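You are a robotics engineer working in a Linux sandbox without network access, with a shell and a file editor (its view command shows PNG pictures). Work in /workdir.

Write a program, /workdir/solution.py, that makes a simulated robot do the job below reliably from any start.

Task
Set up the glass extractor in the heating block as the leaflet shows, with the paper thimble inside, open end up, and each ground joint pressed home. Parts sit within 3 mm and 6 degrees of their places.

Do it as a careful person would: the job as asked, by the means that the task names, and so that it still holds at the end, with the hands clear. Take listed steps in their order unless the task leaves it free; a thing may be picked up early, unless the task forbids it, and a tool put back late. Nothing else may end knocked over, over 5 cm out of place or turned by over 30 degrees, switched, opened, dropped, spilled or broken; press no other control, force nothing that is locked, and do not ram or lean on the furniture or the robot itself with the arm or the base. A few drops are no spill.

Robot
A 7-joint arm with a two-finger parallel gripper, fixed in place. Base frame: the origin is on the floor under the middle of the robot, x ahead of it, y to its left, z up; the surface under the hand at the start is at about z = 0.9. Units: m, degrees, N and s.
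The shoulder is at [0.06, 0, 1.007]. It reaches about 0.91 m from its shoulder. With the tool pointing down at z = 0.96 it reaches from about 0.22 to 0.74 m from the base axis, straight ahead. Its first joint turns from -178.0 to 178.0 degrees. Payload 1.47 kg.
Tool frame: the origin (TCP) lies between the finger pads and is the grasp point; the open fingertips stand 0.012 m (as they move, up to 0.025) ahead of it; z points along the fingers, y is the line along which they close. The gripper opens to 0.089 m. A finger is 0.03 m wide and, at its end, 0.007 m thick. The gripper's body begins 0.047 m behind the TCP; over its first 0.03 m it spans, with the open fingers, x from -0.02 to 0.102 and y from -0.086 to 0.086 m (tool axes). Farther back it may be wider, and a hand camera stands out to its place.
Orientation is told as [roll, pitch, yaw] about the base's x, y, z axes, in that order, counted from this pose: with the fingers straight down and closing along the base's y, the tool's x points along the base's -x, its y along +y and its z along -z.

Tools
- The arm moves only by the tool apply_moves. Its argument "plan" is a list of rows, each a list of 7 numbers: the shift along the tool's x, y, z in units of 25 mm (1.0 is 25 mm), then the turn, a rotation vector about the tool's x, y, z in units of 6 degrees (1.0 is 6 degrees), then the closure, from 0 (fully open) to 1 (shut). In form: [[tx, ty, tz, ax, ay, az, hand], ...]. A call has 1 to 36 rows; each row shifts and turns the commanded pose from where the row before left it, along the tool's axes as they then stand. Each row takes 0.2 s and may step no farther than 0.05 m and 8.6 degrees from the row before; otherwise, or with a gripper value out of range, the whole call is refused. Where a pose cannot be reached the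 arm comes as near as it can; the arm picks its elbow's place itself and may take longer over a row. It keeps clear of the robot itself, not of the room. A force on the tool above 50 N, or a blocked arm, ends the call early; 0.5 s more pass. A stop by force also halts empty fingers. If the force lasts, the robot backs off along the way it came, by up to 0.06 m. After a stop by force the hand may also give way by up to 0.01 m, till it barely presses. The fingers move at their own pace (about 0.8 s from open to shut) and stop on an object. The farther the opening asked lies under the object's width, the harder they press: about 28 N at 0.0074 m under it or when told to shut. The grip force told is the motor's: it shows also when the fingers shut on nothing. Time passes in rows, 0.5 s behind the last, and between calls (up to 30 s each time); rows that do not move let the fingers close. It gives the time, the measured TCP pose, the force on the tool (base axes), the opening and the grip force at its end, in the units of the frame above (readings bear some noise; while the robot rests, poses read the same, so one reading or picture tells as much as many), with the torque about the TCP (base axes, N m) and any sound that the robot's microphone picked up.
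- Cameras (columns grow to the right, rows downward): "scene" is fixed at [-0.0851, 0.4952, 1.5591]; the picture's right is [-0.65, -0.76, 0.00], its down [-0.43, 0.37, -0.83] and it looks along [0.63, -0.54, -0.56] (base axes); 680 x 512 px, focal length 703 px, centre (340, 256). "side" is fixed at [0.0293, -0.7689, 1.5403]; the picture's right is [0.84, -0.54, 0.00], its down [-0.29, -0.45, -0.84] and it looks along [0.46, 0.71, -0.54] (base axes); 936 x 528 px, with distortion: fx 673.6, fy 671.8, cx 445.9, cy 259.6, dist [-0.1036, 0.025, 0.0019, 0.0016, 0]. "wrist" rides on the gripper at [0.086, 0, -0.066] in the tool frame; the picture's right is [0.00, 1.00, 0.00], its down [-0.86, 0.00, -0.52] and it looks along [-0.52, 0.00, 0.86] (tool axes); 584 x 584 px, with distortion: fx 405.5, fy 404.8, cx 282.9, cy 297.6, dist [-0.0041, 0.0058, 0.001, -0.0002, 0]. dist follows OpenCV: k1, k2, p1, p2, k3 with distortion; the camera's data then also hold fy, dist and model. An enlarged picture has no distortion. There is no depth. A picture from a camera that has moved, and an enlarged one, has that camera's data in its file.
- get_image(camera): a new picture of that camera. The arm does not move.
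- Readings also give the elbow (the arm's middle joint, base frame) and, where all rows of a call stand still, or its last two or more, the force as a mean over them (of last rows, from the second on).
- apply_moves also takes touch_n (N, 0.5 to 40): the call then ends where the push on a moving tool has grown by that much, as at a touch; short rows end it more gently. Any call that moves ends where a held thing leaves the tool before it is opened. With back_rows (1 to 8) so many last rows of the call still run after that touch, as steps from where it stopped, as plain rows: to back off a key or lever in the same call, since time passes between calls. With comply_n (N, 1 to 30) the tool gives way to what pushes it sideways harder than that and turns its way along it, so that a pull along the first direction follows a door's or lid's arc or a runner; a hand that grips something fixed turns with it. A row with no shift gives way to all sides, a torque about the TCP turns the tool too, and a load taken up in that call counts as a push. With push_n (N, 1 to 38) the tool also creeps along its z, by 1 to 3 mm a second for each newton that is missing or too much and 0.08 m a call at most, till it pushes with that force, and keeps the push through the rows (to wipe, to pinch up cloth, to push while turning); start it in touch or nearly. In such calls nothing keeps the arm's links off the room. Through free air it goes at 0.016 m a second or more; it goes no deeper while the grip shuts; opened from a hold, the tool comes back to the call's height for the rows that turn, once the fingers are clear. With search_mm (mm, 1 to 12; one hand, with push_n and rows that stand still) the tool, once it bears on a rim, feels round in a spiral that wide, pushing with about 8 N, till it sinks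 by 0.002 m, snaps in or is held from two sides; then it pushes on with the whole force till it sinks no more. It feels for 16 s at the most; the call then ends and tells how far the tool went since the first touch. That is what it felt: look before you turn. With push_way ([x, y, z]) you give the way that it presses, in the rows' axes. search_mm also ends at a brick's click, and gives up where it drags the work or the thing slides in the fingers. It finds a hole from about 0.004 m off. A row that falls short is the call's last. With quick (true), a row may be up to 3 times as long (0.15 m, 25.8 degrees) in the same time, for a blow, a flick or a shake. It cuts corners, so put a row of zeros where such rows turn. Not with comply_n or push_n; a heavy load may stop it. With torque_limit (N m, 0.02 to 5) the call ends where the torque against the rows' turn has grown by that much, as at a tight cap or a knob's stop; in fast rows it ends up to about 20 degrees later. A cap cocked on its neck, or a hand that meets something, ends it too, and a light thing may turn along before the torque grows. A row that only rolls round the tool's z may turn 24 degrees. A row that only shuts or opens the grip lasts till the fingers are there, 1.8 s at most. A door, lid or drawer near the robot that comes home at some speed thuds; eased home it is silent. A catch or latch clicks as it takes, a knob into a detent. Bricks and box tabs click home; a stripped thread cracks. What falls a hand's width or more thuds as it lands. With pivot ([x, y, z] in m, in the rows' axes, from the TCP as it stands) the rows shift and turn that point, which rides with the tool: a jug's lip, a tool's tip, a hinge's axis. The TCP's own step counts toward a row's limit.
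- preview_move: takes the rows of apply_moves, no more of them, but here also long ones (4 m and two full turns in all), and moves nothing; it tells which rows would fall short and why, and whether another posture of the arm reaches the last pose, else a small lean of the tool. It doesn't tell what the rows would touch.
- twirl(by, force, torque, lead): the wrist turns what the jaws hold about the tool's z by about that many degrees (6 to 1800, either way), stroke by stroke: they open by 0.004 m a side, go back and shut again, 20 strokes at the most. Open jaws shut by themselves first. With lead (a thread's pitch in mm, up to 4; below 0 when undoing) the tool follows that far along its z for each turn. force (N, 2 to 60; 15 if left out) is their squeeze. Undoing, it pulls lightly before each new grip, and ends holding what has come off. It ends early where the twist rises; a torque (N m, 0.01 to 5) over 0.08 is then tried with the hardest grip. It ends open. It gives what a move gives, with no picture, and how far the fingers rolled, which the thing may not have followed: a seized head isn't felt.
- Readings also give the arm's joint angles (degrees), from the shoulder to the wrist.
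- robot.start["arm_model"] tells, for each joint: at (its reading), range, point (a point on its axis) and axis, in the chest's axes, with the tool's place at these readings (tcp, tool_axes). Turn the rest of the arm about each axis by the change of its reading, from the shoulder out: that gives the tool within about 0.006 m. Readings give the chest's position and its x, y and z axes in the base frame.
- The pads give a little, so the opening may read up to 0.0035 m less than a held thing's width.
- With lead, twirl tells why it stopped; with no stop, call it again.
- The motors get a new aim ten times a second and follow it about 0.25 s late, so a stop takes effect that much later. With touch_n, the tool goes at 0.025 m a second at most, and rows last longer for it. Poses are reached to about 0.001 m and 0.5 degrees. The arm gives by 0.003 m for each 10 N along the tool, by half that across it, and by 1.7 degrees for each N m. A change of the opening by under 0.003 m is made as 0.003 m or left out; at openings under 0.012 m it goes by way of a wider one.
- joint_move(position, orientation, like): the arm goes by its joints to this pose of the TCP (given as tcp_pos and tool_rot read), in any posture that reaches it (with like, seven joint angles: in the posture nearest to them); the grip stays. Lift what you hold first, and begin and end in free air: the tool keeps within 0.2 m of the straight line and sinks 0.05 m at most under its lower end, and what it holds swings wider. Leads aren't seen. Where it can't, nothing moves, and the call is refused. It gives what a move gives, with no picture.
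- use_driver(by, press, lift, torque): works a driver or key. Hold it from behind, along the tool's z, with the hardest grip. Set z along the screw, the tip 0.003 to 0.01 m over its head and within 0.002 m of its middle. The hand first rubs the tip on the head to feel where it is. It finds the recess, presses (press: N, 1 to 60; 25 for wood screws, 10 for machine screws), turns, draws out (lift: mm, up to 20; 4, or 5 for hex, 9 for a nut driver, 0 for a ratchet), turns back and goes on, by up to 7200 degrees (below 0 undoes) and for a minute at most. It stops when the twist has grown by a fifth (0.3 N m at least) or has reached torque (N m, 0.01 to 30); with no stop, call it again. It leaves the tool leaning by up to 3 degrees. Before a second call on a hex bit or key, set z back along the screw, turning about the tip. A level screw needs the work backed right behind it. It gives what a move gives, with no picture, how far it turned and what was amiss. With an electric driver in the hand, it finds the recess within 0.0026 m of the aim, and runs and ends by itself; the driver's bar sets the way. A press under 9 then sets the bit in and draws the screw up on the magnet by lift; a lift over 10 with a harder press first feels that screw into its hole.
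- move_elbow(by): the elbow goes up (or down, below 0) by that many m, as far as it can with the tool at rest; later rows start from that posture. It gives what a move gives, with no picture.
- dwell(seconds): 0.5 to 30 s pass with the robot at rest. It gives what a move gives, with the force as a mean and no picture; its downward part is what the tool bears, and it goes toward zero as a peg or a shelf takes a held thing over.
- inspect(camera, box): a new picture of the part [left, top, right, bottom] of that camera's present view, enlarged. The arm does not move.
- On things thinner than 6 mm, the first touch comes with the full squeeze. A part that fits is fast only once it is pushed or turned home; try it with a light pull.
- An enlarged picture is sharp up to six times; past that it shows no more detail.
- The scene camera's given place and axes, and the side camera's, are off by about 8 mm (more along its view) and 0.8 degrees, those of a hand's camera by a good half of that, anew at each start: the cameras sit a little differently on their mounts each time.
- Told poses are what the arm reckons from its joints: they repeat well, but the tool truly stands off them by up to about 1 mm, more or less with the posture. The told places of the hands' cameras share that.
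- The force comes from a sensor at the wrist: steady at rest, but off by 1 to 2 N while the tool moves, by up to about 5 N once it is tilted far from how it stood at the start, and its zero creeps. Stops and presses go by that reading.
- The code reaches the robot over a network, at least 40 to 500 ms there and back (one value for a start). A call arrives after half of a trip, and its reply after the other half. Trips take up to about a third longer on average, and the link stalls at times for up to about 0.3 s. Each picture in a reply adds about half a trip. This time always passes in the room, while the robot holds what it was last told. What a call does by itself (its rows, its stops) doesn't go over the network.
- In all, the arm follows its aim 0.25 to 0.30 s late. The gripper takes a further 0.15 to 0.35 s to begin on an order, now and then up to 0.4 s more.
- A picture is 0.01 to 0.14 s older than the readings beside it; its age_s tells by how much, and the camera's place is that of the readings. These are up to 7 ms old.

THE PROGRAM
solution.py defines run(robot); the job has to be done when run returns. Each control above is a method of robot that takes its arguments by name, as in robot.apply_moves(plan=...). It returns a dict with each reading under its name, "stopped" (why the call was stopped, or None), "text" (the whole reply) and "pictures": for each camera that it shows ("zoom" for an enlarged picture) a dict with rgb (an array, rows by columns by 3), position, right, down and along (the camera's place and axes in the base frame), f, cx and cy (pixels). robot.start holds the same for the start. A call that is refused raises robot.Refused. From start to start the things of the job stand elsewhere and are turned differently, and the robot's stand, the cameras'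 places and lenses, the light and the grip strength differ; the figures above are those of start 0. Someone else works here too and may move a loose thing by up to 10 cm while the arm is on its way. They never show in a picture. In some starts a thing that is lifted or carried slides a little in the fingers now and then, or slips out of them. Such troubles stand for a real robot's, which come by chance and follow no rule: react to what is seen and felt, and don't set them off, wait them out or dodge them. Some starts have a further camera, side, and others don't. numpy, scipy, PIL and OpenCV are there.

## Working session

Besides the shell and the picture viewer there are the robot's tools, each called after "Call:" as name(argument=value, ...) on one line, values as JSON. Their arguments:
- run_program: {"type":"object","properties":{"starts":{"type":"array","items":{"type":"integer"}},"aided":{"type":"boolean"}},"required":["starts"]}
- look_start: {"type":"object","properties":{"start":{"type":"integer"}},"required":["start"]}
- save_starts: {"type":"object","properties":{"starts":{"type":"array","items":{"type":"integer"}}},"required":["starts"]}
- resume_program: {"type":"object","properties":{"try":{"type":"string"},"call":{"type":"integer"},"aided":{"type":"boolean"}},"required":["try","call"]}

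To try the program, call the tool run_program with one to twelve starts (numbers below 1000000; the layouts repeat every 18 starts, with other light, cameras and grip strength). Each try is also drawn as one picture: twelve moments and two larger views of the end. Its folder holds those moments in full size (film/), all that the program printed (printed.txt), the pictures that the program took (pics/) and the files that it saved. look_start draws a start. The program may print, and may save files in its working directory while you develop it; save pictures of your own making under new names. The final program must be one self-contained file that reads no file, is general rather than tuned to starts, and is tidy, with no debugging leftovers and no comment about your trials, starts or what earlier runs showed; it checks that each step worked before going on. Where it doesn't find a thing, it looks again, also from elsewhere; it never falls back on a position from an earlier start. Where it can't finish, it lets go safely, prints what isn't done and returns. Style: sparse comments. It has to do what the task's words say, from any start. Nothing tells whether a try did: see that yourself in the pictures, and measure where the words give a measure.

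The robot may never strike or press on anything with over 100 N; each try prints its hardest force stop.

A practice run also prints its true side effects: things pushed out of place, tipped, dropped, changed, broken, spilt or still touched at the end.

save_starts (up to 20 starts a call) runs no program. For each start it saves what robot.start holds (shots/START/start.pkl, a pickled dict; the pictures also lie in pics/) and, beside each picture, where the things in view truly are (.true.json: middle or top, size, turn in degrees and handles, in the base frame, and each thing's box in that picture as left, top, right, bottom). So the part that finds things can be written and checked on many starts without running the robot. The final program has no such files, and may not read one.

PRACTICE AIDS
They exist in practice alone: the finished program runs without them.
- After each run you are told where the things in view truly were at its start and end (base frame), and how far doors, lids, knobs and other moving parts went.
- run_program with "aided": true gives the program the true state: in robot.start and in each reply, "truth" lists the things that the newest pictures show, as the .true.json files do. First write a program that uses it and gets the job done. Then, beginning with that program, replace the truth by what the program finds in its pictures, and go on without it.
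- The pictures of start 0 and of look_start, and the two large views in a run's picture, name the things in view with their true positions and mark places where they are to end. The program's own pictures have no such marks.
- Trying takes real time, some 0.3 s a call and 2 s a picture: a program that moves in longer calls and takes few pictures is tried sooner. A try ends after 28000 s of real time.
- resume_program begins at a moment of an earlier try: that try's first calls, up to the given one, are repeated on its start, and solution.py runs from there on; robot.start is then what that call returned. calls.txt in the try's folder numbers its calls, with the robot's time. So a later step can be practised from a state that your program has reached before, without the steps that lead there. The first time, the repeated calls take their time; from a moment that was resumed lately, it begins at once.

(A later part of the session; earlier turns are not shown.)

View /workdir/tmp/a.png

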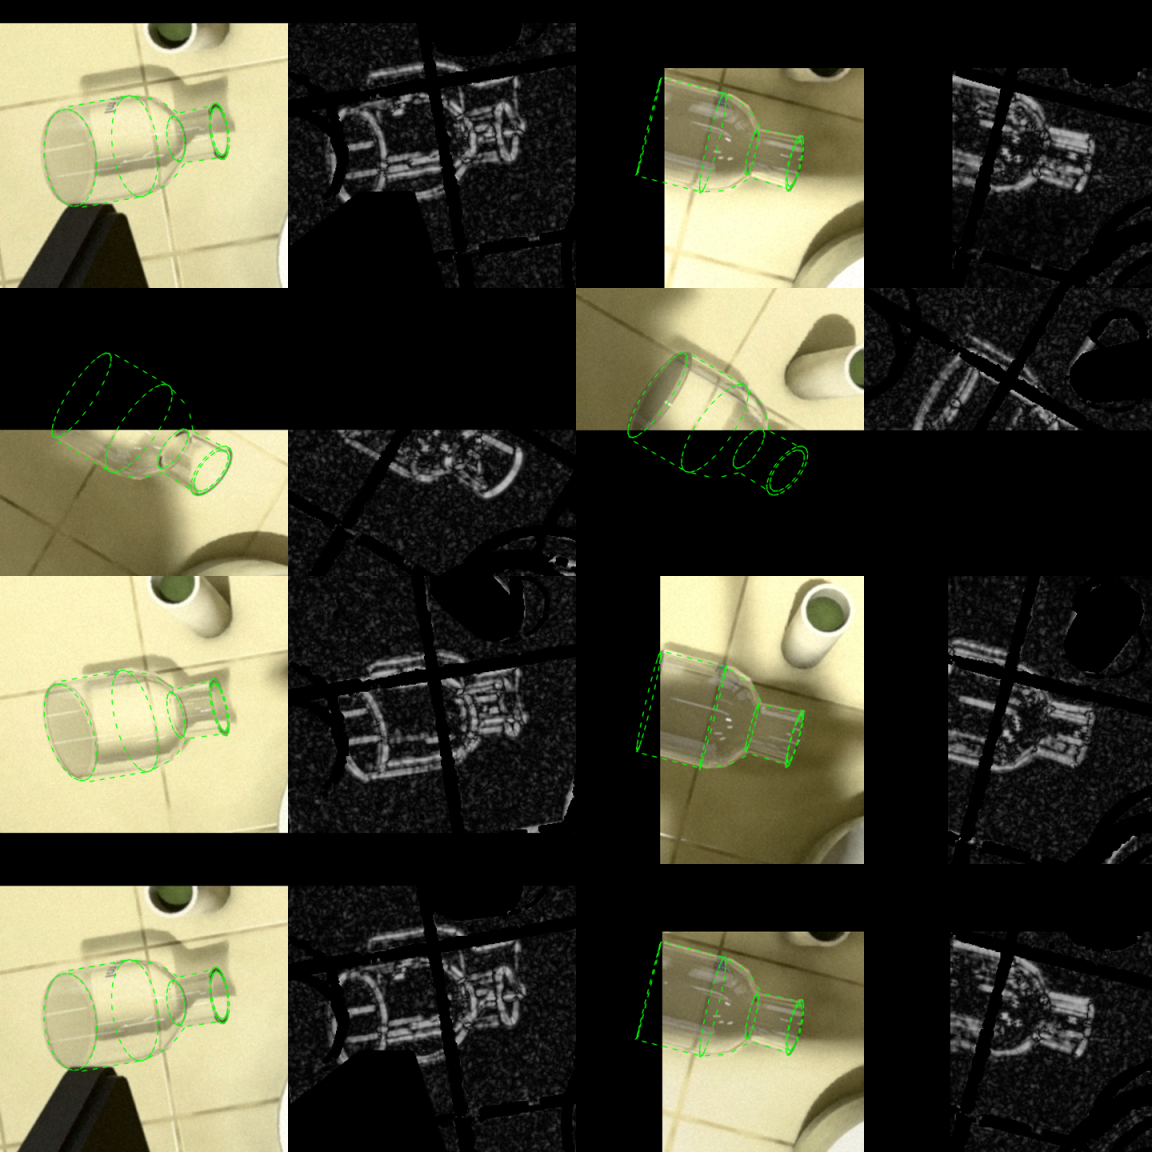

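```bash
cd /workdir; wc -l src/*; cat dev.sh final.sh build.sh; cat src/a_geo.py src/b_parts.py
```

```text
   117 src/a_geo.py
   234 src/b_parts.py
    28 src/base.py
   261 src/c_vision.py
   173 src/d_arm.py
    16 src/dbg.py
   163 src/e_robot.py
    45 src/exp.py
   290 src/f_find.py
   151 src/g_plan.py
   267 src/h_job.py
    48 src/kin.py
    23 src/viz.py
    35 src/x_collect.py
    50 src/x_dev.py
    20 src/x_drop.py
    22 src/x_drop2.py
    25 src/x_survey.py
  1968 total
cd /workdir; bash build.sh a_geo b_parts c_vision d_arm e_robot f_find g_plan h_job x_dev
cd /workdir; bash build.sh a_geo b_parts c_vision d_arm e_robot f_find g_plan h_job
grep -v -E '^\s*(self|job)\.note\(' solution.py > tmp/final.py; cp tmp/final.py solution.py; python3 -c "import solution"; wc -l solution.py
cd /workdir/src; for f in "$@"; do cat $f.py; echo; done | cat -s | python3 -c "
import sys,re
s=sys.stdin.read()
s=re.sub(r'\n+(class |def )',r'\n\n\n\1',s)
s=re.sub(r'(\n    [^\n]*)\n\n([A-Z_]+(, [A-Z_]+)* = )',r'\1\n\n\n\2',s)
print(s.rstrip())" > ../solution.py
"""Builds the glass extractor in the heating block, as the leaflet shows.

Things are found by fitting edge models to pictures of the hand camera. A part that lies is stood up
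first, then gripped anew so that it goes onto the stack with the turn that the leaflet gives it.
"""
import copy
import time
from collections import namedtuple
from contextlib import suppress
from itertools import product

import cv2
import numpy as np
from scipy.spatial.transform import Rotation

MM = 0.001
PERCENT = np.float32(0.01)
OPEN = 0.089
UP = np.array([0.0, 0.0, 1.0])
TOOL_DOWN = np.diag([-1.0, 1.0, -1.0])
RANDOM = np.random.default_rng(0)


class Trouble(Exception):
    """A step went wrong; the job is taken up again after a new look."""


def unit(v):
    v = np.asarray(v, float)
    return v / np.maximum(np.linalg.norm(v, axis=-1, keepdims=True), 1e-12)


def heading(angle):
    return np.stack([np.cos(angle), np.sin(angle), np.zeros_like(angle)], -1)


def azimuth(v):
    return np.arctan2(v[..., 1], v[..., 0])


def wrap(angle):
    return (angle + np.pi) % (2 * np.pi) - np.pi


def circle(count):
    return np.arange(count) * 2 * np.pi / count


def grid(*axes):
    return [a.ravel() for a in np.meshgrid(*axes, indexing='ij')]


def frame(origin, z=UP, x=(1.0, 0.0, 0.0)):
    origin, z, x = np.broadcast_arrays(origin, unit(z), x)
    y = unit(np.cross(z, x))
    T = np.zeros(z.shape[:-1] + (4, 4))
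    T[..., :3, :] = np.stack([np.cross(y, z), y, z, origin], -1)
    T[..., 3, 3] = 1
    return T


def shifted(T, by):
    T, by = np.broadcast_arrays(T, np.asarray(by, float)[..., None, [0, 1, 2, 0]])
    T = T.copy()
    T[..., :3, 3] += by[..., 0, :3]
    return T


def twisted(T, twist, pivot):
    """Shifts by twist[:3] and turns by twist[3:] about the pivot."""
    turn = Rotation.from_rotvec(twist[..., 3:]).as_matrix()
    out = np.broadcast_to(T, turn.shape[:-2] + (4, 4)).copy()
    out[..., :3, 3] -= pivot
    out[..., :3, :] = turn @ out[..., :3, :]
    out[..., :3, 3] += pivot + twist[..., :3]
    return out


def placed(T, points):
    return points @ np.swapaxes(T[..., :3, :3], -1, -2) + T[..., None, :3, 3]


def local(T, points):
    return (points - T[:3, 3]) @ T[:3, :3]


def turn_between(A, B):
    return Rotation.from_matrix(np.swapaxes(A[..., :3, :3], -1, -2) @ B[..., :3, :3]).as_rotvec()


def rod_gap(points, a, b):
    t = np.clip(((points - a) * (b - a)).sum(-1) / ((b - a) ** 2).sum(-1), 0, 1)
    return np.linalg.norm(points - a - t[..., None] * (b - a), axis=-1)


def corner_distance(*gaps):
    return np.sqrt(sum(np.maximum(g, 0) ** 2 for g in gaps)) + np.minimum(np.max(gaps, 0), 0)


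def tool_pose(reading):
    T = frame(reading['tcp_pos'])
    T[:3, :3] = Rotation.from_euler('xyz', reading['tool_rot'], degrees=True).as_matrix() @ TOOL_DOWN
    return T


def tool_angles(T):
    turn = T[:3, :3] @ TOOL_DOWN
    yaw = azimuth(turn[:, 0])
    rest = frame(0.0, UP, heading(yaw))[:3, :3].T @ turn
    return np.degrees([np.arctan2(-rest[1, 2], rest[1, 1]), np.arctan2(-rest[2, 0], rest[0, 0]), yaw]).tolist()


def freedom(shifts=(), turns=()):
    """Rows of twists; each is one standard deviation of a way in which a thing may be off."""
    return np.array([[*v, 0, 0, 0] for v in shifts] + [[0, 0, 0, *v] for v in turns], float)


class Shape:
    """What is seen of a thing: sharp edges, round walls with an outline, and coloured spots. Given in mm."""

    def __init__(self, name, middle, glass=False):
        self.name, self.glass = name, glass
        self.middle = np.array([[0, 0, middle * MM]])
        self.edges = np.zeros((0, 13))
        self.walls = np.zeros((0, 11))
        self.spots, self.rods = [], []

    @property
    def span(self):
        return np.linalg.norm(self.skin - self.middle, axis=1).max()

    @property
    def usual_weight(self):
        walls = np.where(self.walls[:, 9] == 0, 1, 0.6) @ np.maximum(self.walls[:, 10], 0)
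        return self.edges[:, 12].sum() * (0.8 if self.glass else 1) + walls

    def edge(self, points, tangents, face_a, face_b, weight):
        rows = np.hstack(np.broadcast_arrays(points * MM, tangents, face_a, face_b))
        self.edges = np.vstack([self.edges, np.c_[rows, np.full(len(rows), weight)]])

    def line(self, a, b, face_a, face_b, step=12, weight=1.0):
        a, b = np.array(a, float), np.array(b, float)
        count = max(2, round(np.linalg.norm(b - a) / step))
        self.edge(a + np.outer((np.arange(count) + 0.5) / count, b - a), unit(b - a), face_a, face_b, weight)

    def arc(self, radius, height, face_a, face_b, weight=1.0, angles=None, x=0):
        angles = circle(round(8 + radius * 0.7)) if angles is None else angles
        out = heading(angles)
        self.edge(out * radius + [x, 0, height], np.cross(UP, out), out * face_a[0] + UP * face_a[1],
                  out * face_b[0] + UP * face_b[1], weight)

    def wall(self, a, b, radius_a, radius_b, weight=1.0, hidden_within=0, step=6):
        a, b = np.array(a, float), np.array(b, float)
        length = np.linalg.norm(b - a)
        count, slope = max(1, round(length / step)), (radius_b - radius_a) / length
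        for t, side in zip(*grid((np.arange(count) + 0.5) / count, [-1, 1])):
            centre, radius = a + t * (b - a), radius_a + t * (radius_b - radius_a)
            row = [*centre * MM, *unit(b - a), radius * MM, slope, side, hidden_within * MM, weight]
            self.walls = np.vstack([self.walls, row])

    def lathe(self, profile):
        """Profile of (radius, height, weight of the edge there), from the foot up."""
        corners = np.array([(0, profile[0][1], 0), *profile, (0, profile[-1][1], 0)], float)
        steps = np.diff(corners[:, :2], axis=0)
        faces = unit(np.c_[steps[:, 1], -steps[:, 0]])
        for i, (radius, height, weight) in enumerate(profile):
            if weight:
                self.arc(radius, height, faces[i], faces[i + 1], weight)
            if steps[i + 1, 1] > 2.5:
                self.wall((0, 0, height), (0, 0, corners[i + 2, 1]), radius, corners[i + 2, 0])

    def spot(self, colour, points, weight, either=1):
        """Of each group of so many points, one has to show the colour."""
        self.spots.append((colour, np.array(points, float) * MM, weight, either))

    def outline(self, eye, every=1):
        """Points, tangents and weights as seen from each eye, all in the thing's own frame."""
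        eye = eye[:, None].astype(np.float32)
        edges, walls = self.edges[::every].astype(np.float32), self.walls[::every].astype(np.float32)
        sight = eye - edges[:, :3]
        facing = np.maximum(*(np.einsum('nmk,mk->nm', sight, face) for face in (edges[:, 6:9], edges[:, 9:12]))) > 0
        edge_weight = edges[:, 12] * np.where(facing, np.float32(1), np.float32(0.4 * self.glass))

        centre, axis, (radius, slope, side, hidden, weight) = walls[:, :3], walls[:, 3:6], walls[:, 6:].T
        sight = eye - centre
        along = np.einsum('nmk,mk->nm', sight, axis)
        across = sight - along[..., None] * axis
        reach = np.sqrt(np.einsum('nmk,nmk->nm', across, across)) + 1e-9
        cos = (radius + slope * along) / reach
        sin = side * np.sqrt(np.maximum(1 - cos ** 2, 0))
        out = (cos / reach)[..., None] * across + (sin / reach)[..., None] * np.cross(axis, across)
        points = centre + radius[:, None] * out
        wall_weight = weight * (np.abs(cos) < 0.95) * np.minimum(2.5 * reach / np.hypot(reach, along), 1) ** 2
        if hidden.any():
            ray = eye - points
            last = (np.clip(eye[..., 2], 0, 2 * self.middle[0, 2]) - points[..., 2]) / (ray[..., 2] + 1e-9)
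            nearest = np.clip(-(points * ray)[..., :2].sum(-1) / ((ray[..., :2] ** 2).sum(-1) + 1e-9), 0, last)
            wall_weight *= np.linalg.norm((points + nearest[..., None] * ray)[..., :2], axis=-1) >= hidden
        shape = (len(eye), len(edges), 3)
        return (np.concatenate([np.broadcast_to(edges[:, :3], shape), points], 1),
                np.concatenate([np.broadcast_to(edges[:, 3:6], shape), axis + slope[:, None] * out], 1),
                np.concatenate([edge_weight, wall_weight], 1))


class Part(Shape):
    """A round part whose z runs from its foot to its top, with rods (a, b, radius) standing out from it."""

    def __init__(self, name, profile, glass=False, rods=()):
        super().__init__(name, profile[-1][1] / 2, glass)
        self.lathe(profile)
        self.radii, self.heights = np.array(profile, float)[:, :2].T * MM
        self.length, self.radius = self.heights[-1], self.radii.max()
        self.rods = [(np.array(a) * MM, np.array(b) * MM, radius * MM) for a, b, radius in rods]
        heights = np.linspace(0, self.length, 13)
        self.spine = np.c_[np.outer(heights, UP), np.interp(heights, self.heights, self.radii)][1:-1]
        skin = [heading(circle(10)) * np.interp(h, self.heights, self.radii) + UP * h for h in heights]
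        self.skin = np.vstack(skin + [np.linspace(a, b, 4) + radius * way for a, b, radius in self.rods
                                      for way in np.vstack([np.eye(3), -np.eye(3)])])
        # What tells the part's turn about its axis while it lies, and while it stands.
        self.arms = self.pointer = self.branches(rods, [(0, 1.0)])
        self.fallen = self

    def topple(self):
        """Sets how the part looks on its side: any line passes for a rim then, but only walls end where it does."""
        self.fallen = copy.copy(self)
        self.fallen.edges, self.fallen.spots = self.edges * np.r_[np.ones(12), 0.3], list(self.spots)
        for start in (-28, self.length / MM + 4):
            self.fallen.wall((0, 0, start), (0, 0, start + 24), self.radius / MM, self.radius / MM, -0.6)
        return self.fallen

    def branches(self, rods, layers):
        """The outlines of rods alone; each layer lies so far outside them and has a weight."""
        shape = Shape(self.name, self.length / 2 / MM)
        shape.skin = self.skin
        for (a, b, radius), (beyond, weight) in product(rods, layers):
            shape.wall(a, b, radius + beyond, radius + beyond, weight, self.radius / MM + 1, step=3)
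        return shape

    def rod_distance(self, points):
        return np.min([np.ones(points.shape[:-1])] + [rod_gap(points, a, b) - radius for a, b, radius in self.rods], 0)

    def distance(self, points):
        height = points[..., 2]
        side = np.hypot(points[..., 0], points[..., 1]) - np.interp(height, self.heights, self.radii)
        return np.minimum(corner_distance(side, np.maximum(-height, height - self.length)), self.rod_distance(points))


class Holder(Shape):
    HALF = np.array([120, 40, 18]) * MM

    def __init__(self):
        super().__init__('holder', 18)
        corners = [(-120, -40), (120, -40), (120, 40), (-120, 40)]
        for a, b in zip(corners, corners[1:] + corners[:1]):
            out = np.cross(unit([b[0] - a[0], b[1] - a[1], 0]), UP)
            self.line((*a, 36), (*b, 36), UP, out)
        self.arc(12.7, 36, (0, 1), (0, 1), x=-85)
        self.arc(16, 36, (0, 1), (0, 1))
        self.spot('wood', [(x, y, 36) for x, y in zip(*grid([-108, -45, 45, 108], [-28, 28]))], 0.5)
        self.spot('dark', [(x + side, 0, 36) for x in (-85, 0) for side in (-6, 6)], 0.4)
        self.skin = np.array([(*c, z) for c in corners for z in (0, 36)]) * MM

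    def distance(self, points):
        return corner_distance(*np.moveaxis(np.abs(points - self.middle[0]) - self.HALF, -1, 0))


class Leaflet(Shape):
    """A card that leans back towards its +y, with two rows of four panels."""
    FOOT, SLOPE, FACE = np.array([0, -96, 6.5]), np.array([0, 0.5, 0.866]), np.array([0, -0.866, 0.5])

    def __init__(self):
        super().__init__('leaflet', 60)
        for x, high in [(-210, 140), (210, 140)] + [(x, 200) for x in np.linspace(-201, 201, 5)]:
            self.line(self.at(x, 7), self.at(x, high), self.FACE, self.FACE, step=20)
        for up in (0, 7, 137):
            self.line(self.at(-205, up), self.at(205, up), self.FACE, self.FACE, step=20)
        for a, b in zip(circle(10), circle(10) + 0.3):
            self.line(*(self.at(151 + 45 * np.cos(t), 63 + 45 * np.sin(t)) for t in (a, b)), self.FACE, self.FACE)
        self.spot('blue', [self.at(-50, 70), self.at(-14, 126)], 0.25)
        blank = grid([-190, -115, -85, -15, 15, 88, 110, 195], [18, 100])
        self.spot('white', [self.at(x, up) for x, up in zip(*blank)], 0.5)
        self.skin = np.array([self.at(x, up) for x, up in zip(*grid([-214, 214], [-8, 300]))]) * MM

    def at(self, x, up):
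        return self.FOOT + up * self.SLOPE + [x, 0, 0]

    def distance(self, points):
        x, y, z = np.moveaxis(points, -1, 0)
        return corner_distance(np.abs(x) - 0.21, (points - self.FOOT * MM) @ self.FACE, z - 0.268, -0.096 - y) - 0.002


HOLDER, LEAFLET = Holder(), Leaflet()

BLOCK = Part('heating block', [(60, 0, 0), (60, 44, 0), (58, 46, 1), (31, 46, 1)])
BLOCK.spot('white', heading(circle(8)) * 45 + UP * 46, 0.3)

FLASK = Part('flask', [(25.5, 0, 0), (26.8, 1.5, 0.6), (28, 3, 0), (28, 38, 0.3), (23.7, 52, 0), (13.7, 63, 0),
                       (14.5, 83, 0), (15.5, 85, 1.5)], glass=True)
FLASK.arc(13, 85, (0, 1), (-1, 0), 1.2)
FLASK.arc(12.4, 60.5, (0, 1), (-1, 0), 0.6)
FLASK.topple()

THIMBLE = Part('thimble', [(11.5, 0, 0), (13.5, 4, 0), (13.5, 60, 1)])
THIMBLE.arc(11.3, 60, (0, 1), (0, 1))
THIMBLE.topple().spot('glints', [(0, 0, s) for s in np.linspace(12, 42, 5)], -0.3)
THIMBLE.fallen.arc(11.5, 0, (0, -1), (0.9, -0.4), 0.4)
THIMBLE.fallen.wall((0, 0, 0), (0, 0, 3), 11.5, 13, step=1)
THIMBLE.fallen.wall((0, 0, 57), (0, 0, 60), 13.5, 13.5, step=1)
THIMBLE.arc(11.3, 49.3, (-1, 0), (-1, 0), 0.5)
THIMBLE.spot('green', [(0, 0, 55)], 0.25)

SIDE_ARM = [((19, 0, 27.5), (29.4, 0, 37.5), 4), ((29.4, 0, 37.5), (29.4, 0, 84), 4), ((29.4, 0, 84), (19, 0, 92), 4)]
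SIPHON = [((-23, -2.7, 31), (-23, -2.7, 82), 2), ((-23, 2.7, 40), (-23, 2.7, 82), 2)]
BODY = Part('extractor body', [(8.8, 0, 0.6), (10.7, 2.5, 0), (11.7, 22, 0), (15, 22, 0), (16.4, 23.5, 0.6),
                               (18.5, 27, 0), (19.2, 118, 0), (20.4, 120, 1)], glass=True, rods=SIDE_ARM + SIPHON)
# Glass shows many edges within its outline, so the lack of one just outside it counts too.
BODY.pointer = BODY.branches(SIDE_ARM, [(0, 1.0), (1.8, -0.6)])
BODY.arms.spot('teal', [(0, 0, s) for s in np.linspace(20, 100, 9)], -0.4)
BODY.arc(16.8, 120, (0, 1), (-1, 0), 0.8)
BODY.arc(16, 31.8, (0, 1), (1, 0), 0.4)
BODY.spot('glints', [(0, 0, s) for s in np.linspace(6, 114, 10)], 0.3)
for a, b in ((-30, 12), (128, 164)):
    BODY.wall((0, 0, a), (0, 0, b), 19, 19, -1.0)

NOZZLES = [((0, a, s), (0, b, s), r) for s in (35.5, 81) for a, b, r in ((19, 31, 6), (31, 44, 3.5))]
CONDENSER = Part('condenser', [(11.8, 0, 0.6), (13.8, 2.5, 0), (14.7, 22, 0), (18.9, 22, 0.4), (18.9, 92.5, 0.7),
                               (9.2, 101.7, 0.5), (10, 117.5, 0), (10.8, 119, 1)], glass=True, rods=NOZZLES)
CONDENSER.arc(8.8, 119, (0, 1), (-1, 0), 0.7)
CONDENSER.spot('teal', [(0, 0, s) for s in np.linspace(33, 83, 8)], 0.4)
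CONDENSER.spot('red', [25 * out + s * UP for s in (35.5, 81) for out in heading(circle(10))], 0.3, either=10)
CONDENSER.arms.spot('red', [(0, 25, 35.5), (0, 25, 81)], 0.4)

TUBE = Part('drying tube', [(4.8, 0, 0.4), (6, 1.5, 0), (7.2, 15, 0), (10.6, 15.3, 0), (12.8, 17.7, 0.3),
                            (12.8, 42, 0.5), (12.8, 44.3, 0.8), (12.8, 53, 1), (11, 55, 1.3)])
TUBE.spot('blue', heading(circle(8)) * 13 + UP * 33, 0.25, either=8)
TUBE.topple().spot('blue', [(0, 0, s) for s in (22, 30, 38)], 0.2)
TUBE.spot('white', [(0, 0, 55)], 0.1)

PARTS = [FLASK, BODY, THIMBLE, CONDENSER, TUBE]
# What each part goes onto, how high its foot then is on that, and how deep it dips in.
SEATS = {FLASK: (BLOCK, 0.014, 0.032), BODY: (FLASK, 0.063, 0.022), THIMBLE: (BODY, 0.034, 0.046),
         CONDENSER: (BODY, 0.098, 0.022), TUBE: (CONDENSER, 0.104, 0.015)}
JOINTS = {BODY: 1, CONDENSER: 2, TUBE: 3}
HOLES = {BODY: (-0.085, 0, 0.014), CONDENSER: (0, 0, 0.014), TUBE: (0.08, 0, 0.021)}
# Where the fingers may take a part: the height that they stay beyond, towards which end, the width there,
# and how poorly that holds it while it is level.
GRIPS = {FLASK: [(0.066, 1, 0.031, 0), (0.02, 1, 0.056, 0), (0.006, 1, 0.056, 0), (0.04, -1, 0.056, 0)],
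         BODY: [(0.097, 1, 0.0408, 0), (0.105, 1, 0.0408, 1), (0.021, -1, 0.0234, 1), (0.014, -1, 0.0228, 2)],
         THIMBLE: [(0.048, 1, 0.027, 0), (0.043, 1, 0.027, 0), (0.02, 1, 0.027, 0), (0.025, -1, 0.027, 0)],
         CONDENSER: [(0.103, 1, 0.0216, 3), (0.0433, 1, 0.0378, 0), (0.021, -1, 0.0294, 1), (0.014, -1, 0.0288, 2)],
         TUBE: [(0.028, 1, 0.026, 0), (0.03, -1, 0.026, 1)]}
```

```bash
cd /workdir; cat src/c_vision.py
```

```text
class View:
    """A picture with its camera; doubt is how far (m) the camera may truly be from where it is thought."""

    def __init__(self, picture, mount_error=np.eye(4), table_colour=None, hidden=(), doubt=0.0004):
        self.rgb = picture['rgb']
        self.told = frame(picture['position'], picture['along'], picture['right'])
        self.camera = self.told @ mount_error
        self.f, self.centre, self.doubt = picture['f'], np.array([picture['cx'], picture['cy']]) - 0.5, doubt
        self.size = np.array(self.rgb.shape[1::-1])
        self.packed = cv2.GaussianBlur(self.rgb.astype(np.uint16) * 256, (0, 0), 0.8)
        self.noise = max(float(np.median(np.abs(self.gradients()[0][::2, ::2]))) * 1.5, 0.25)
        self.table_colour = np.median(self.logarithm()[::2, ::2], (0, 1)) if table_colour is None else table_colour
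        self.hidden = list(hidden)
        self.cover_only([])

    def logarithm(self):
        return np.log(self.packed / np.float32(256) + 3)

    def gradients(self):
        return [cv2.Sobel(self.packed, cv2.CV_32F, *way, scale=1 / 2048) for way in ((1, 0), (0, 1))]

    def sample(self, pixels):
        return cv2.remap(self.packed, pixels.astype(np.float32), None, cv2.INTER_LINEAR,
                         borderMode=cv2.BORDER_REPLICATE) / np.float32(256)

    def project(self, points):
        p = local(self.camera, points)
        return self.f * p[..., :2] / np.maximum(p[..., 2:], 0.02) + self.centre

    def aim_at(self, level):
        return self.camera[:3, 3] + self.camera[:3, 2] * (level - self.camera[2, 3]) / self.camera[2, 2]

    def scale(self, point):
        return self.f / max(local(self.camera, point)[2], 0.05)

    def shows(self, points):
        u, v = np.round(self.project(points)).astype(int).T
        inside = (u >= 0) & (v >= 0) & (u < self.size[0]) & (v < self.size[1])
        return inside & (self.covered[np.clip(v, 0, self.size[1] - 1), np.clip(u, 0, self.size[0] - 1)] == 0)

    def cover_only(self, outlines):
        """Leaves the robot and what each of these sets of points spans out of account."""
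        self.covered, self.cache = np.zeros(self.rgb.shape[:2], np.uint8), {}
        for points in self.hidden + outlines:
            points = points[local(self.camera, points)[:, 2] > 0.02]
            if len(points) > 2:
                hull = cv2.convexHull(np.clip(self.project(points), -9999, 9999).astype(np.int32))
                cv2.fillConvexPoly(self.covered, hull, 1)
                cv2.polylines(self.covered, [hull], True, 1, 7)

    def colour(self, name):
        r, g, b = np.moveaxis(self.logarithm() - np.float32(self.table_colour), -1, 0)
        red, blue = r - g, b - g
        tests = {'wood': (red - 0.1, -blue - 0.15, 0.7 - red),
                 'red': ((red - 0.45) / 2,),
                 'blue': ((blue - red - 0.5) / 3, (b + 1.3) / 3),
                 'teal': ((-red - 0.06) * 1.5, blue + 0.25, 0.7 - g),
                 'green': (-red - 0.07, (-blue - 0.1) / 2),
                 'white': (blue - 0.05,),
                 'dark': ((np.median(r[::4, ::4]) - r - 0.9) / 3,)}
        return np.clip(np.min(tests[name], 0) / 0.1, 0, 1)

    def sharp_edges(self):
        """Directions of sharp edges as doubled angles, of a length up to 1; soft shadows give none."""
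        if 'sharp' not in self.cache:
            gx, gy = (g - cv2.GaussianBlur(g, (0, 0), 2) for g in self.gradients())
            xx, yy, xy = (cv2.GaussianBlur((a * b).mean(2), (0, 0), 1.2) for a, b in ((gx, gx), (gy, gy), (gx, gy)))
            power = xx + yy
            usual = np.median(power if self.covered.all() else power[self.covered == 0]) + 0.02
            nearby = cv2.dilate(power, np.ones((7, 7)))
            way = np.dstack([xx - yy, 2 * xy]) / (power + 4 * usual + 0.2 * nearby)[..., None]
            self.cache['sharp'] = np.rint(120 * way * (self.covered == 0)[..., None]).astype(np.int8)
        return self.cache['sharp'] * PERCENT

    def forget(self, earlier, level):
        """Drops the edges that earlier pictures show at the same places on the table."""
        square = self.aim_at(level) + 0.03 * heading(circle(4))
        self.sharp_edges()
        for view in earlier:
            warp = cv2.getPerspectiveTransform(*(np.float32(each.project(square)) for each in (view, self)))
            old = cv2.dilate(np.uint8(np.abs(view.sharp_edges()).max(2) > 0.4), np.ones((5, 5)))
            self.cache['sharp'][cv2.warpPerspective(old, warp, self.size.tolist()) > 0] = 0

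    def field(self, kind, blur):
        """Edge directions, glints or a colour, spread over so many pixels: in per cent, with a border of zeros."""
        blur = 1.4 ** round(np.log(max(blur, 0.7)) / np.log(1.4))
        if self.cache.get(kind, [None])[0] != blur:
            if kind in ('edges', 'glints'):
                way = self.sharp_edges()
                size = np.hypot(way[..., :1], way[..., 1:])
            if kind == 'edges':
                spread = cv2.GaussianBlur(np.dstack([way * size, size ** 2]), (0, 0), blur)
                out = spread[..., :2] / (spread[..., 2:] + 0.12)
            elif kind == 'glints':
                out = np.clip(cv2.GaussianBlur(size, (0, 0), 4 + blur) * 4 - 0.6, 0, 1)
            else:
                out = np.minimum(cv2.GaussianBlur(self.colour(kind) * (self.covered == 0), (0, 0), blur + 1) * 1.5, 1)
            out = np.rint(100 * np.dstack([out, self.covered == 0])).astype(np.int8)
            self.cache[kind] = blur, np.pad(out, ((1, 1), (1, 1), (0, 0)))
        return self.cache[kind][1]

    def pick(self, field, p):
        depth = np.maximum(p[..., 2], 0.02)
        u, v = (np.clip(p[..., k] / depth * self.f + (self.centre[k] + 1.5), 0, self.size[k] + 1).astype(np.int32)
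                for k in (0, 1))
        return field.reshape(-1, field.shape[2]).take(v * field.shape[1] + u, 0) * PERCENT

    def evidence(self, shape, poses, blur, every=1):
        """How well the picture bears out each pose (about -0.2 to 0.8), and the share of the thing in sight."""
        seen_from = (np.linalg.inv(self.camera) @ poses).astype(np.float32)
        eye = -np.einsum('nji,nj->ni', seen_from[:, :3, :3], seen_from[:, :3, 3])
        points, tangents, weight = shape.outline(eye, every)
        p, t = placed(seen_from, points), tangents @ seen_from[:, :3, :3].transpose(0, 2, 1)
        du, dv = (t[..., k] * p[..., 2] - t[..., 2] * p[..., k] for k in (0, 1))
        found = self.pick(self.field('edges', blur), p)
        match = ((dv * dv - du * du) * found[..., 0] - 2 * du * dv * found[..., 1]) / (du * du + dv * dv + 1e-14)
        score = (weight * (match - 0.2) * found[..., 2]).sum(1) / (shape.usual_weight / every)
        weight = np.maximum(weight, 0)
        for colour, spots, share, either in shape.spots:
            tint = self.pick(self.field(colour, blur), placed(seen_from, spots.astype(np.float32)))
            tint = tint.reshape(len(poses), -1, either, 2).max(2)
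            score += share * ((tint[..., 0] - 0.3 * (share > 0)) * tint[..., 1]).mean(1)
        return score, (weight * found[..., 2]).sum(1) / (weight.sum(1) + 1e-9)

    def best_evidence(self, shape, T):
        """The evidence for a pose, granted that the camera may be off by a little."""
        shifts = np.c_[(*grid(*[np.linspace(-MM, MM, 9)] * 2),)] @ self.camera[:3, :2].T
        return self.evidence(shape, shifted(T, shifts), 0.5 * MM * self.scale(middle(shape, T)))[0].max()

    def offsets(self, shape, T, width):
        """Outline points, the way in which each can be measured, how far off the edge lies there, and how surely."""
        points, tangents, weight = (a[0] for a in shape.outline(local(T, self.camera[None, :3, 3])))
        points, tangents = placed(T, points), tangents @ T[:3, :3].T
        keep = (weight > 0) & self.shows(points)
        if keep.sum() < 4:
            return np.zeros((0, 3)), np.zeros((0, 3)), np.zeros(0), np.zeros(0)
        points, tangents, weight = points[keep], tangents[keep], weight[keep]
        scale = self.scale(points.mean(0))
        at = self.project(points)
        along = unit(self.project(points + 1e-4 * tangents) - at)
        across = along[:, ::-1] * [-1, 1]
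        sigma = max(width * scale, 1.0)
        steps = np.linspace(-2.5, 2.5, 2 * int(2.5 * sigma + 3) + 1) * sigma
        strip = np.linspace(-1, 1, 5) * np.clip(0.0015 * scale, 2, 7)
        where = at[:, None, None] + steps[:, None, None] * across[:, None, None] + strip[:, None] * along[:, None, None]
        where = where.reshape(len(at), -1, 2)
        slopes = [(self.sample(where + d[:, None]) - self.sample(where - d[:, None])) / 2 for d in (across, along)]
        over, beside = ((slope.reshape(len(at), len(steps), 5, 3).mean(2) ** 2).mean(2) for slope in slopes)
        power = np.maximum(over - 3 * beside, 0)
        strength = power / (power + 3 * self.noise ** 2 + 0.25 * power.max(1, keepdims=True))
        pull = strength ** 2 * np.exp(-0.5 * (steps / sigma) ** 2)
        total = pull.sum(1) * (steps[1] - steps[0])
        offset = pull @ steps / (pull.sum(1) + 1e-9)
        gradient = np.stack([((self.project(points + 1e-4 * e) - at) * across).sum(1) for e in np.eye(3)], 1) / 1e-4
        return points, gradient / scale, offset / scale, weight * total / (total + 0.25)


class Camera:
    def __init__(self, robot, name):
        self.robot, self.name = robot, name
        self.lens = View(robot.start['pictures'][name])
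        self.barrel = robot.start['pictures'][name].get('dist', [0])[0]
        self.error, self.table_colour = np.eye(4), None

    def picture(self, at, half, hidden):
        """The part of the camera's view round a pixel, enlarged."""
        half = np.clip(half, self.lens.size / 12, self.lens.size / 2)
        at = np.clip(at, half, self.lens.size - half)
        time.sleep(0.15)
        box = [int(side) for side in (*(at - half), *(at + half))]
        zoom = self.robot.inspect(camera=self.name, box=box)['pictures']['zoom']
        return View(zoom, self.error, self.table_colour, hidden, 0.0006 if self.name == 'wrist' else 0.001)

    def picture_of(self, centre, span, hidden):
        self.lens.camera = self.lens.told @ self.error
        off = self.lens.project(centre) - self.lens.centre
        at = self.lens.centre + off * (1 + self.barrel * min(off @ off / self.lens.f ** 2, 1))
        return self.picture(at, span * self.lens.scale(centre) * self.lens.size / self.lens.size.min(), hidden)


def support(shape, poses, views, tolerance, every=1):
    """Mean evidence over the views that show the thing."""
    score, seen = np.zeros((2, len(poses)))
    centres = middle(shape, poses)
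    for view in views:
        slack = 0.5 * shape.span * view.scale(centres.mean(0))
        inside = np.flatnonzero((np.abs(view.project(centres) - view.size / 2) < view.size / 2 + slack).all(1))
        for batch in np.array_split(inside, len(inside) // 600 + 1) if len(inside) else ():
            evidence, share = view.evidence(shape, poses[batch], tolerance * view.scale(centres[inside].mean(0)), every)
            score[batch] += evidence
            seen[batch] += share
    return score / np.maximum(seen, 0.85) ** 0.8 * min(len(views), 2) ** -0.2


def middle(shape, T):
    return placed(T, shape.middle)[..., 0, :]


def best_apart(shape, poses, scores, count, apart):
    marks = np.c_[middle(shape, poses), 0.03 * poses[:, :3, 2], 0.015 * poses[:, :3, 0] * (not isinstance(shape, Part))]
    order, chosen = np.argsort(-scores)[:count * 60], []
    while len(order) and len(chosen) < count:
        chosen.append(order[0])
        order = order[np.linalg.norm(marks[order] - marks[order[0]], axis=1) > apart]
    return poses[chosen], scores[chosen]


def climb(shape, poses, views, tolerances, tries=60, ways=None):
    """Random hill climbing from each pose."""
    ways = [liberty(shape, T) if ways is None else ways for T in poses]
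    for tolerance in tolerances:
        twists = np.array([RANDOM.normal(size=(tries, len(w))) @ w for w in ways]) * tolerance / MM
        twists *= np.r_[0, RANDOM.uniform(0.2, 1.2, tries - 1)][:, None]
        trials = twisted(np.repeat(poses, tries, 0), twists.reshape(-1, 6), np.repeat(middle(shape, poses), tries, 0))
        scores = support(shape, trials, views, tolerance).reshape(-1, tries)
        poses = trials.reshape(-1, tries, 4, 4)[np.arange(len(poses)), scores.argmax(1)]
    return poses, scores.max(1)


Fit = namedtuple('Fit', 'poses scores views mount')


def fit(things, views, widths=(2, 1.4, 1, 0.7, 0.5, 0.5), mount=None, height_doubt=0.0):
    """Least squares on the edges of (shape, pose, freedom) triples.

    With mount, the camera's mounting error is fitted too, and with height_doubt a common height of the things.
    """
    ends = np.cumsum([0] + [len(ways) for _, _, ways in things])
    common = ends[-1] + 3 * len(views)
    x = np.zeros(common + 7)
    mount_doubt = np.array([0.007] * 3 + [0.012] * 3)
    cameras, views = [view.camera for view in views], [copy.copy(view) for view in views]

    def poses():
        return [shifted(twisted(T, x[a:b] @ ways, middle(shape, T)), UP * x[-1] * height_doubt)
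                for (shape, T, ways), a, b in zip(things, ends, ends[1:])]

    def correction():
        return twisted(np.eye(4), x[common:-1] * mount_doubt, 0)

    for width in np.repeat(widths, 2) * MM:
        normal, right = np.eye(len(x)), -x
        for k, view in enumerate(views):
            own = slice(ends[-1] + 3 * k, ends[-1] + 3 * k + 3)
            view.camera = shifted(cameras[k] @ correction(), x[own] * view.doubt)
            for (shape, _, ways), T, a, b in zip(things, poses(), ends, ends[1:]):
                points, way, offset, weight = view.offsets(shape, T, width)
                rows = np.zeros((len(points), len(x)))
                rows[:, a:b] = np.c_[way, np.cross(points - middle(shape, T), way)] @ ways.T
                rows[:, own] = -way * view.doubt
                if mount is not None:
                    seen = way @ view.camera[:3, :3]
                    rows[:, common:-1] = -np.c_[seen, np.cross(local(view.camera, points), seen)] * mount_doubt
                    rows[:, -1] = way[:, 2] * height_doubt
                weight = weight / (1 + (offset / width) ** 2) / (width + 0.0003) ** 2
                normal, right = normal + rows.T @ (rows * weight[:, None]), right + rows.T @ (weight * offset)
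        x = x + np.linalg.solve(normal, right)
    scores = [support(shape, T[None], views, 0.5 * MM)[0] for (shape, _, _), T in zip(things, poses())]
    return Fit(poses(), scores, views, None if mount is None else mount @ correction())
```

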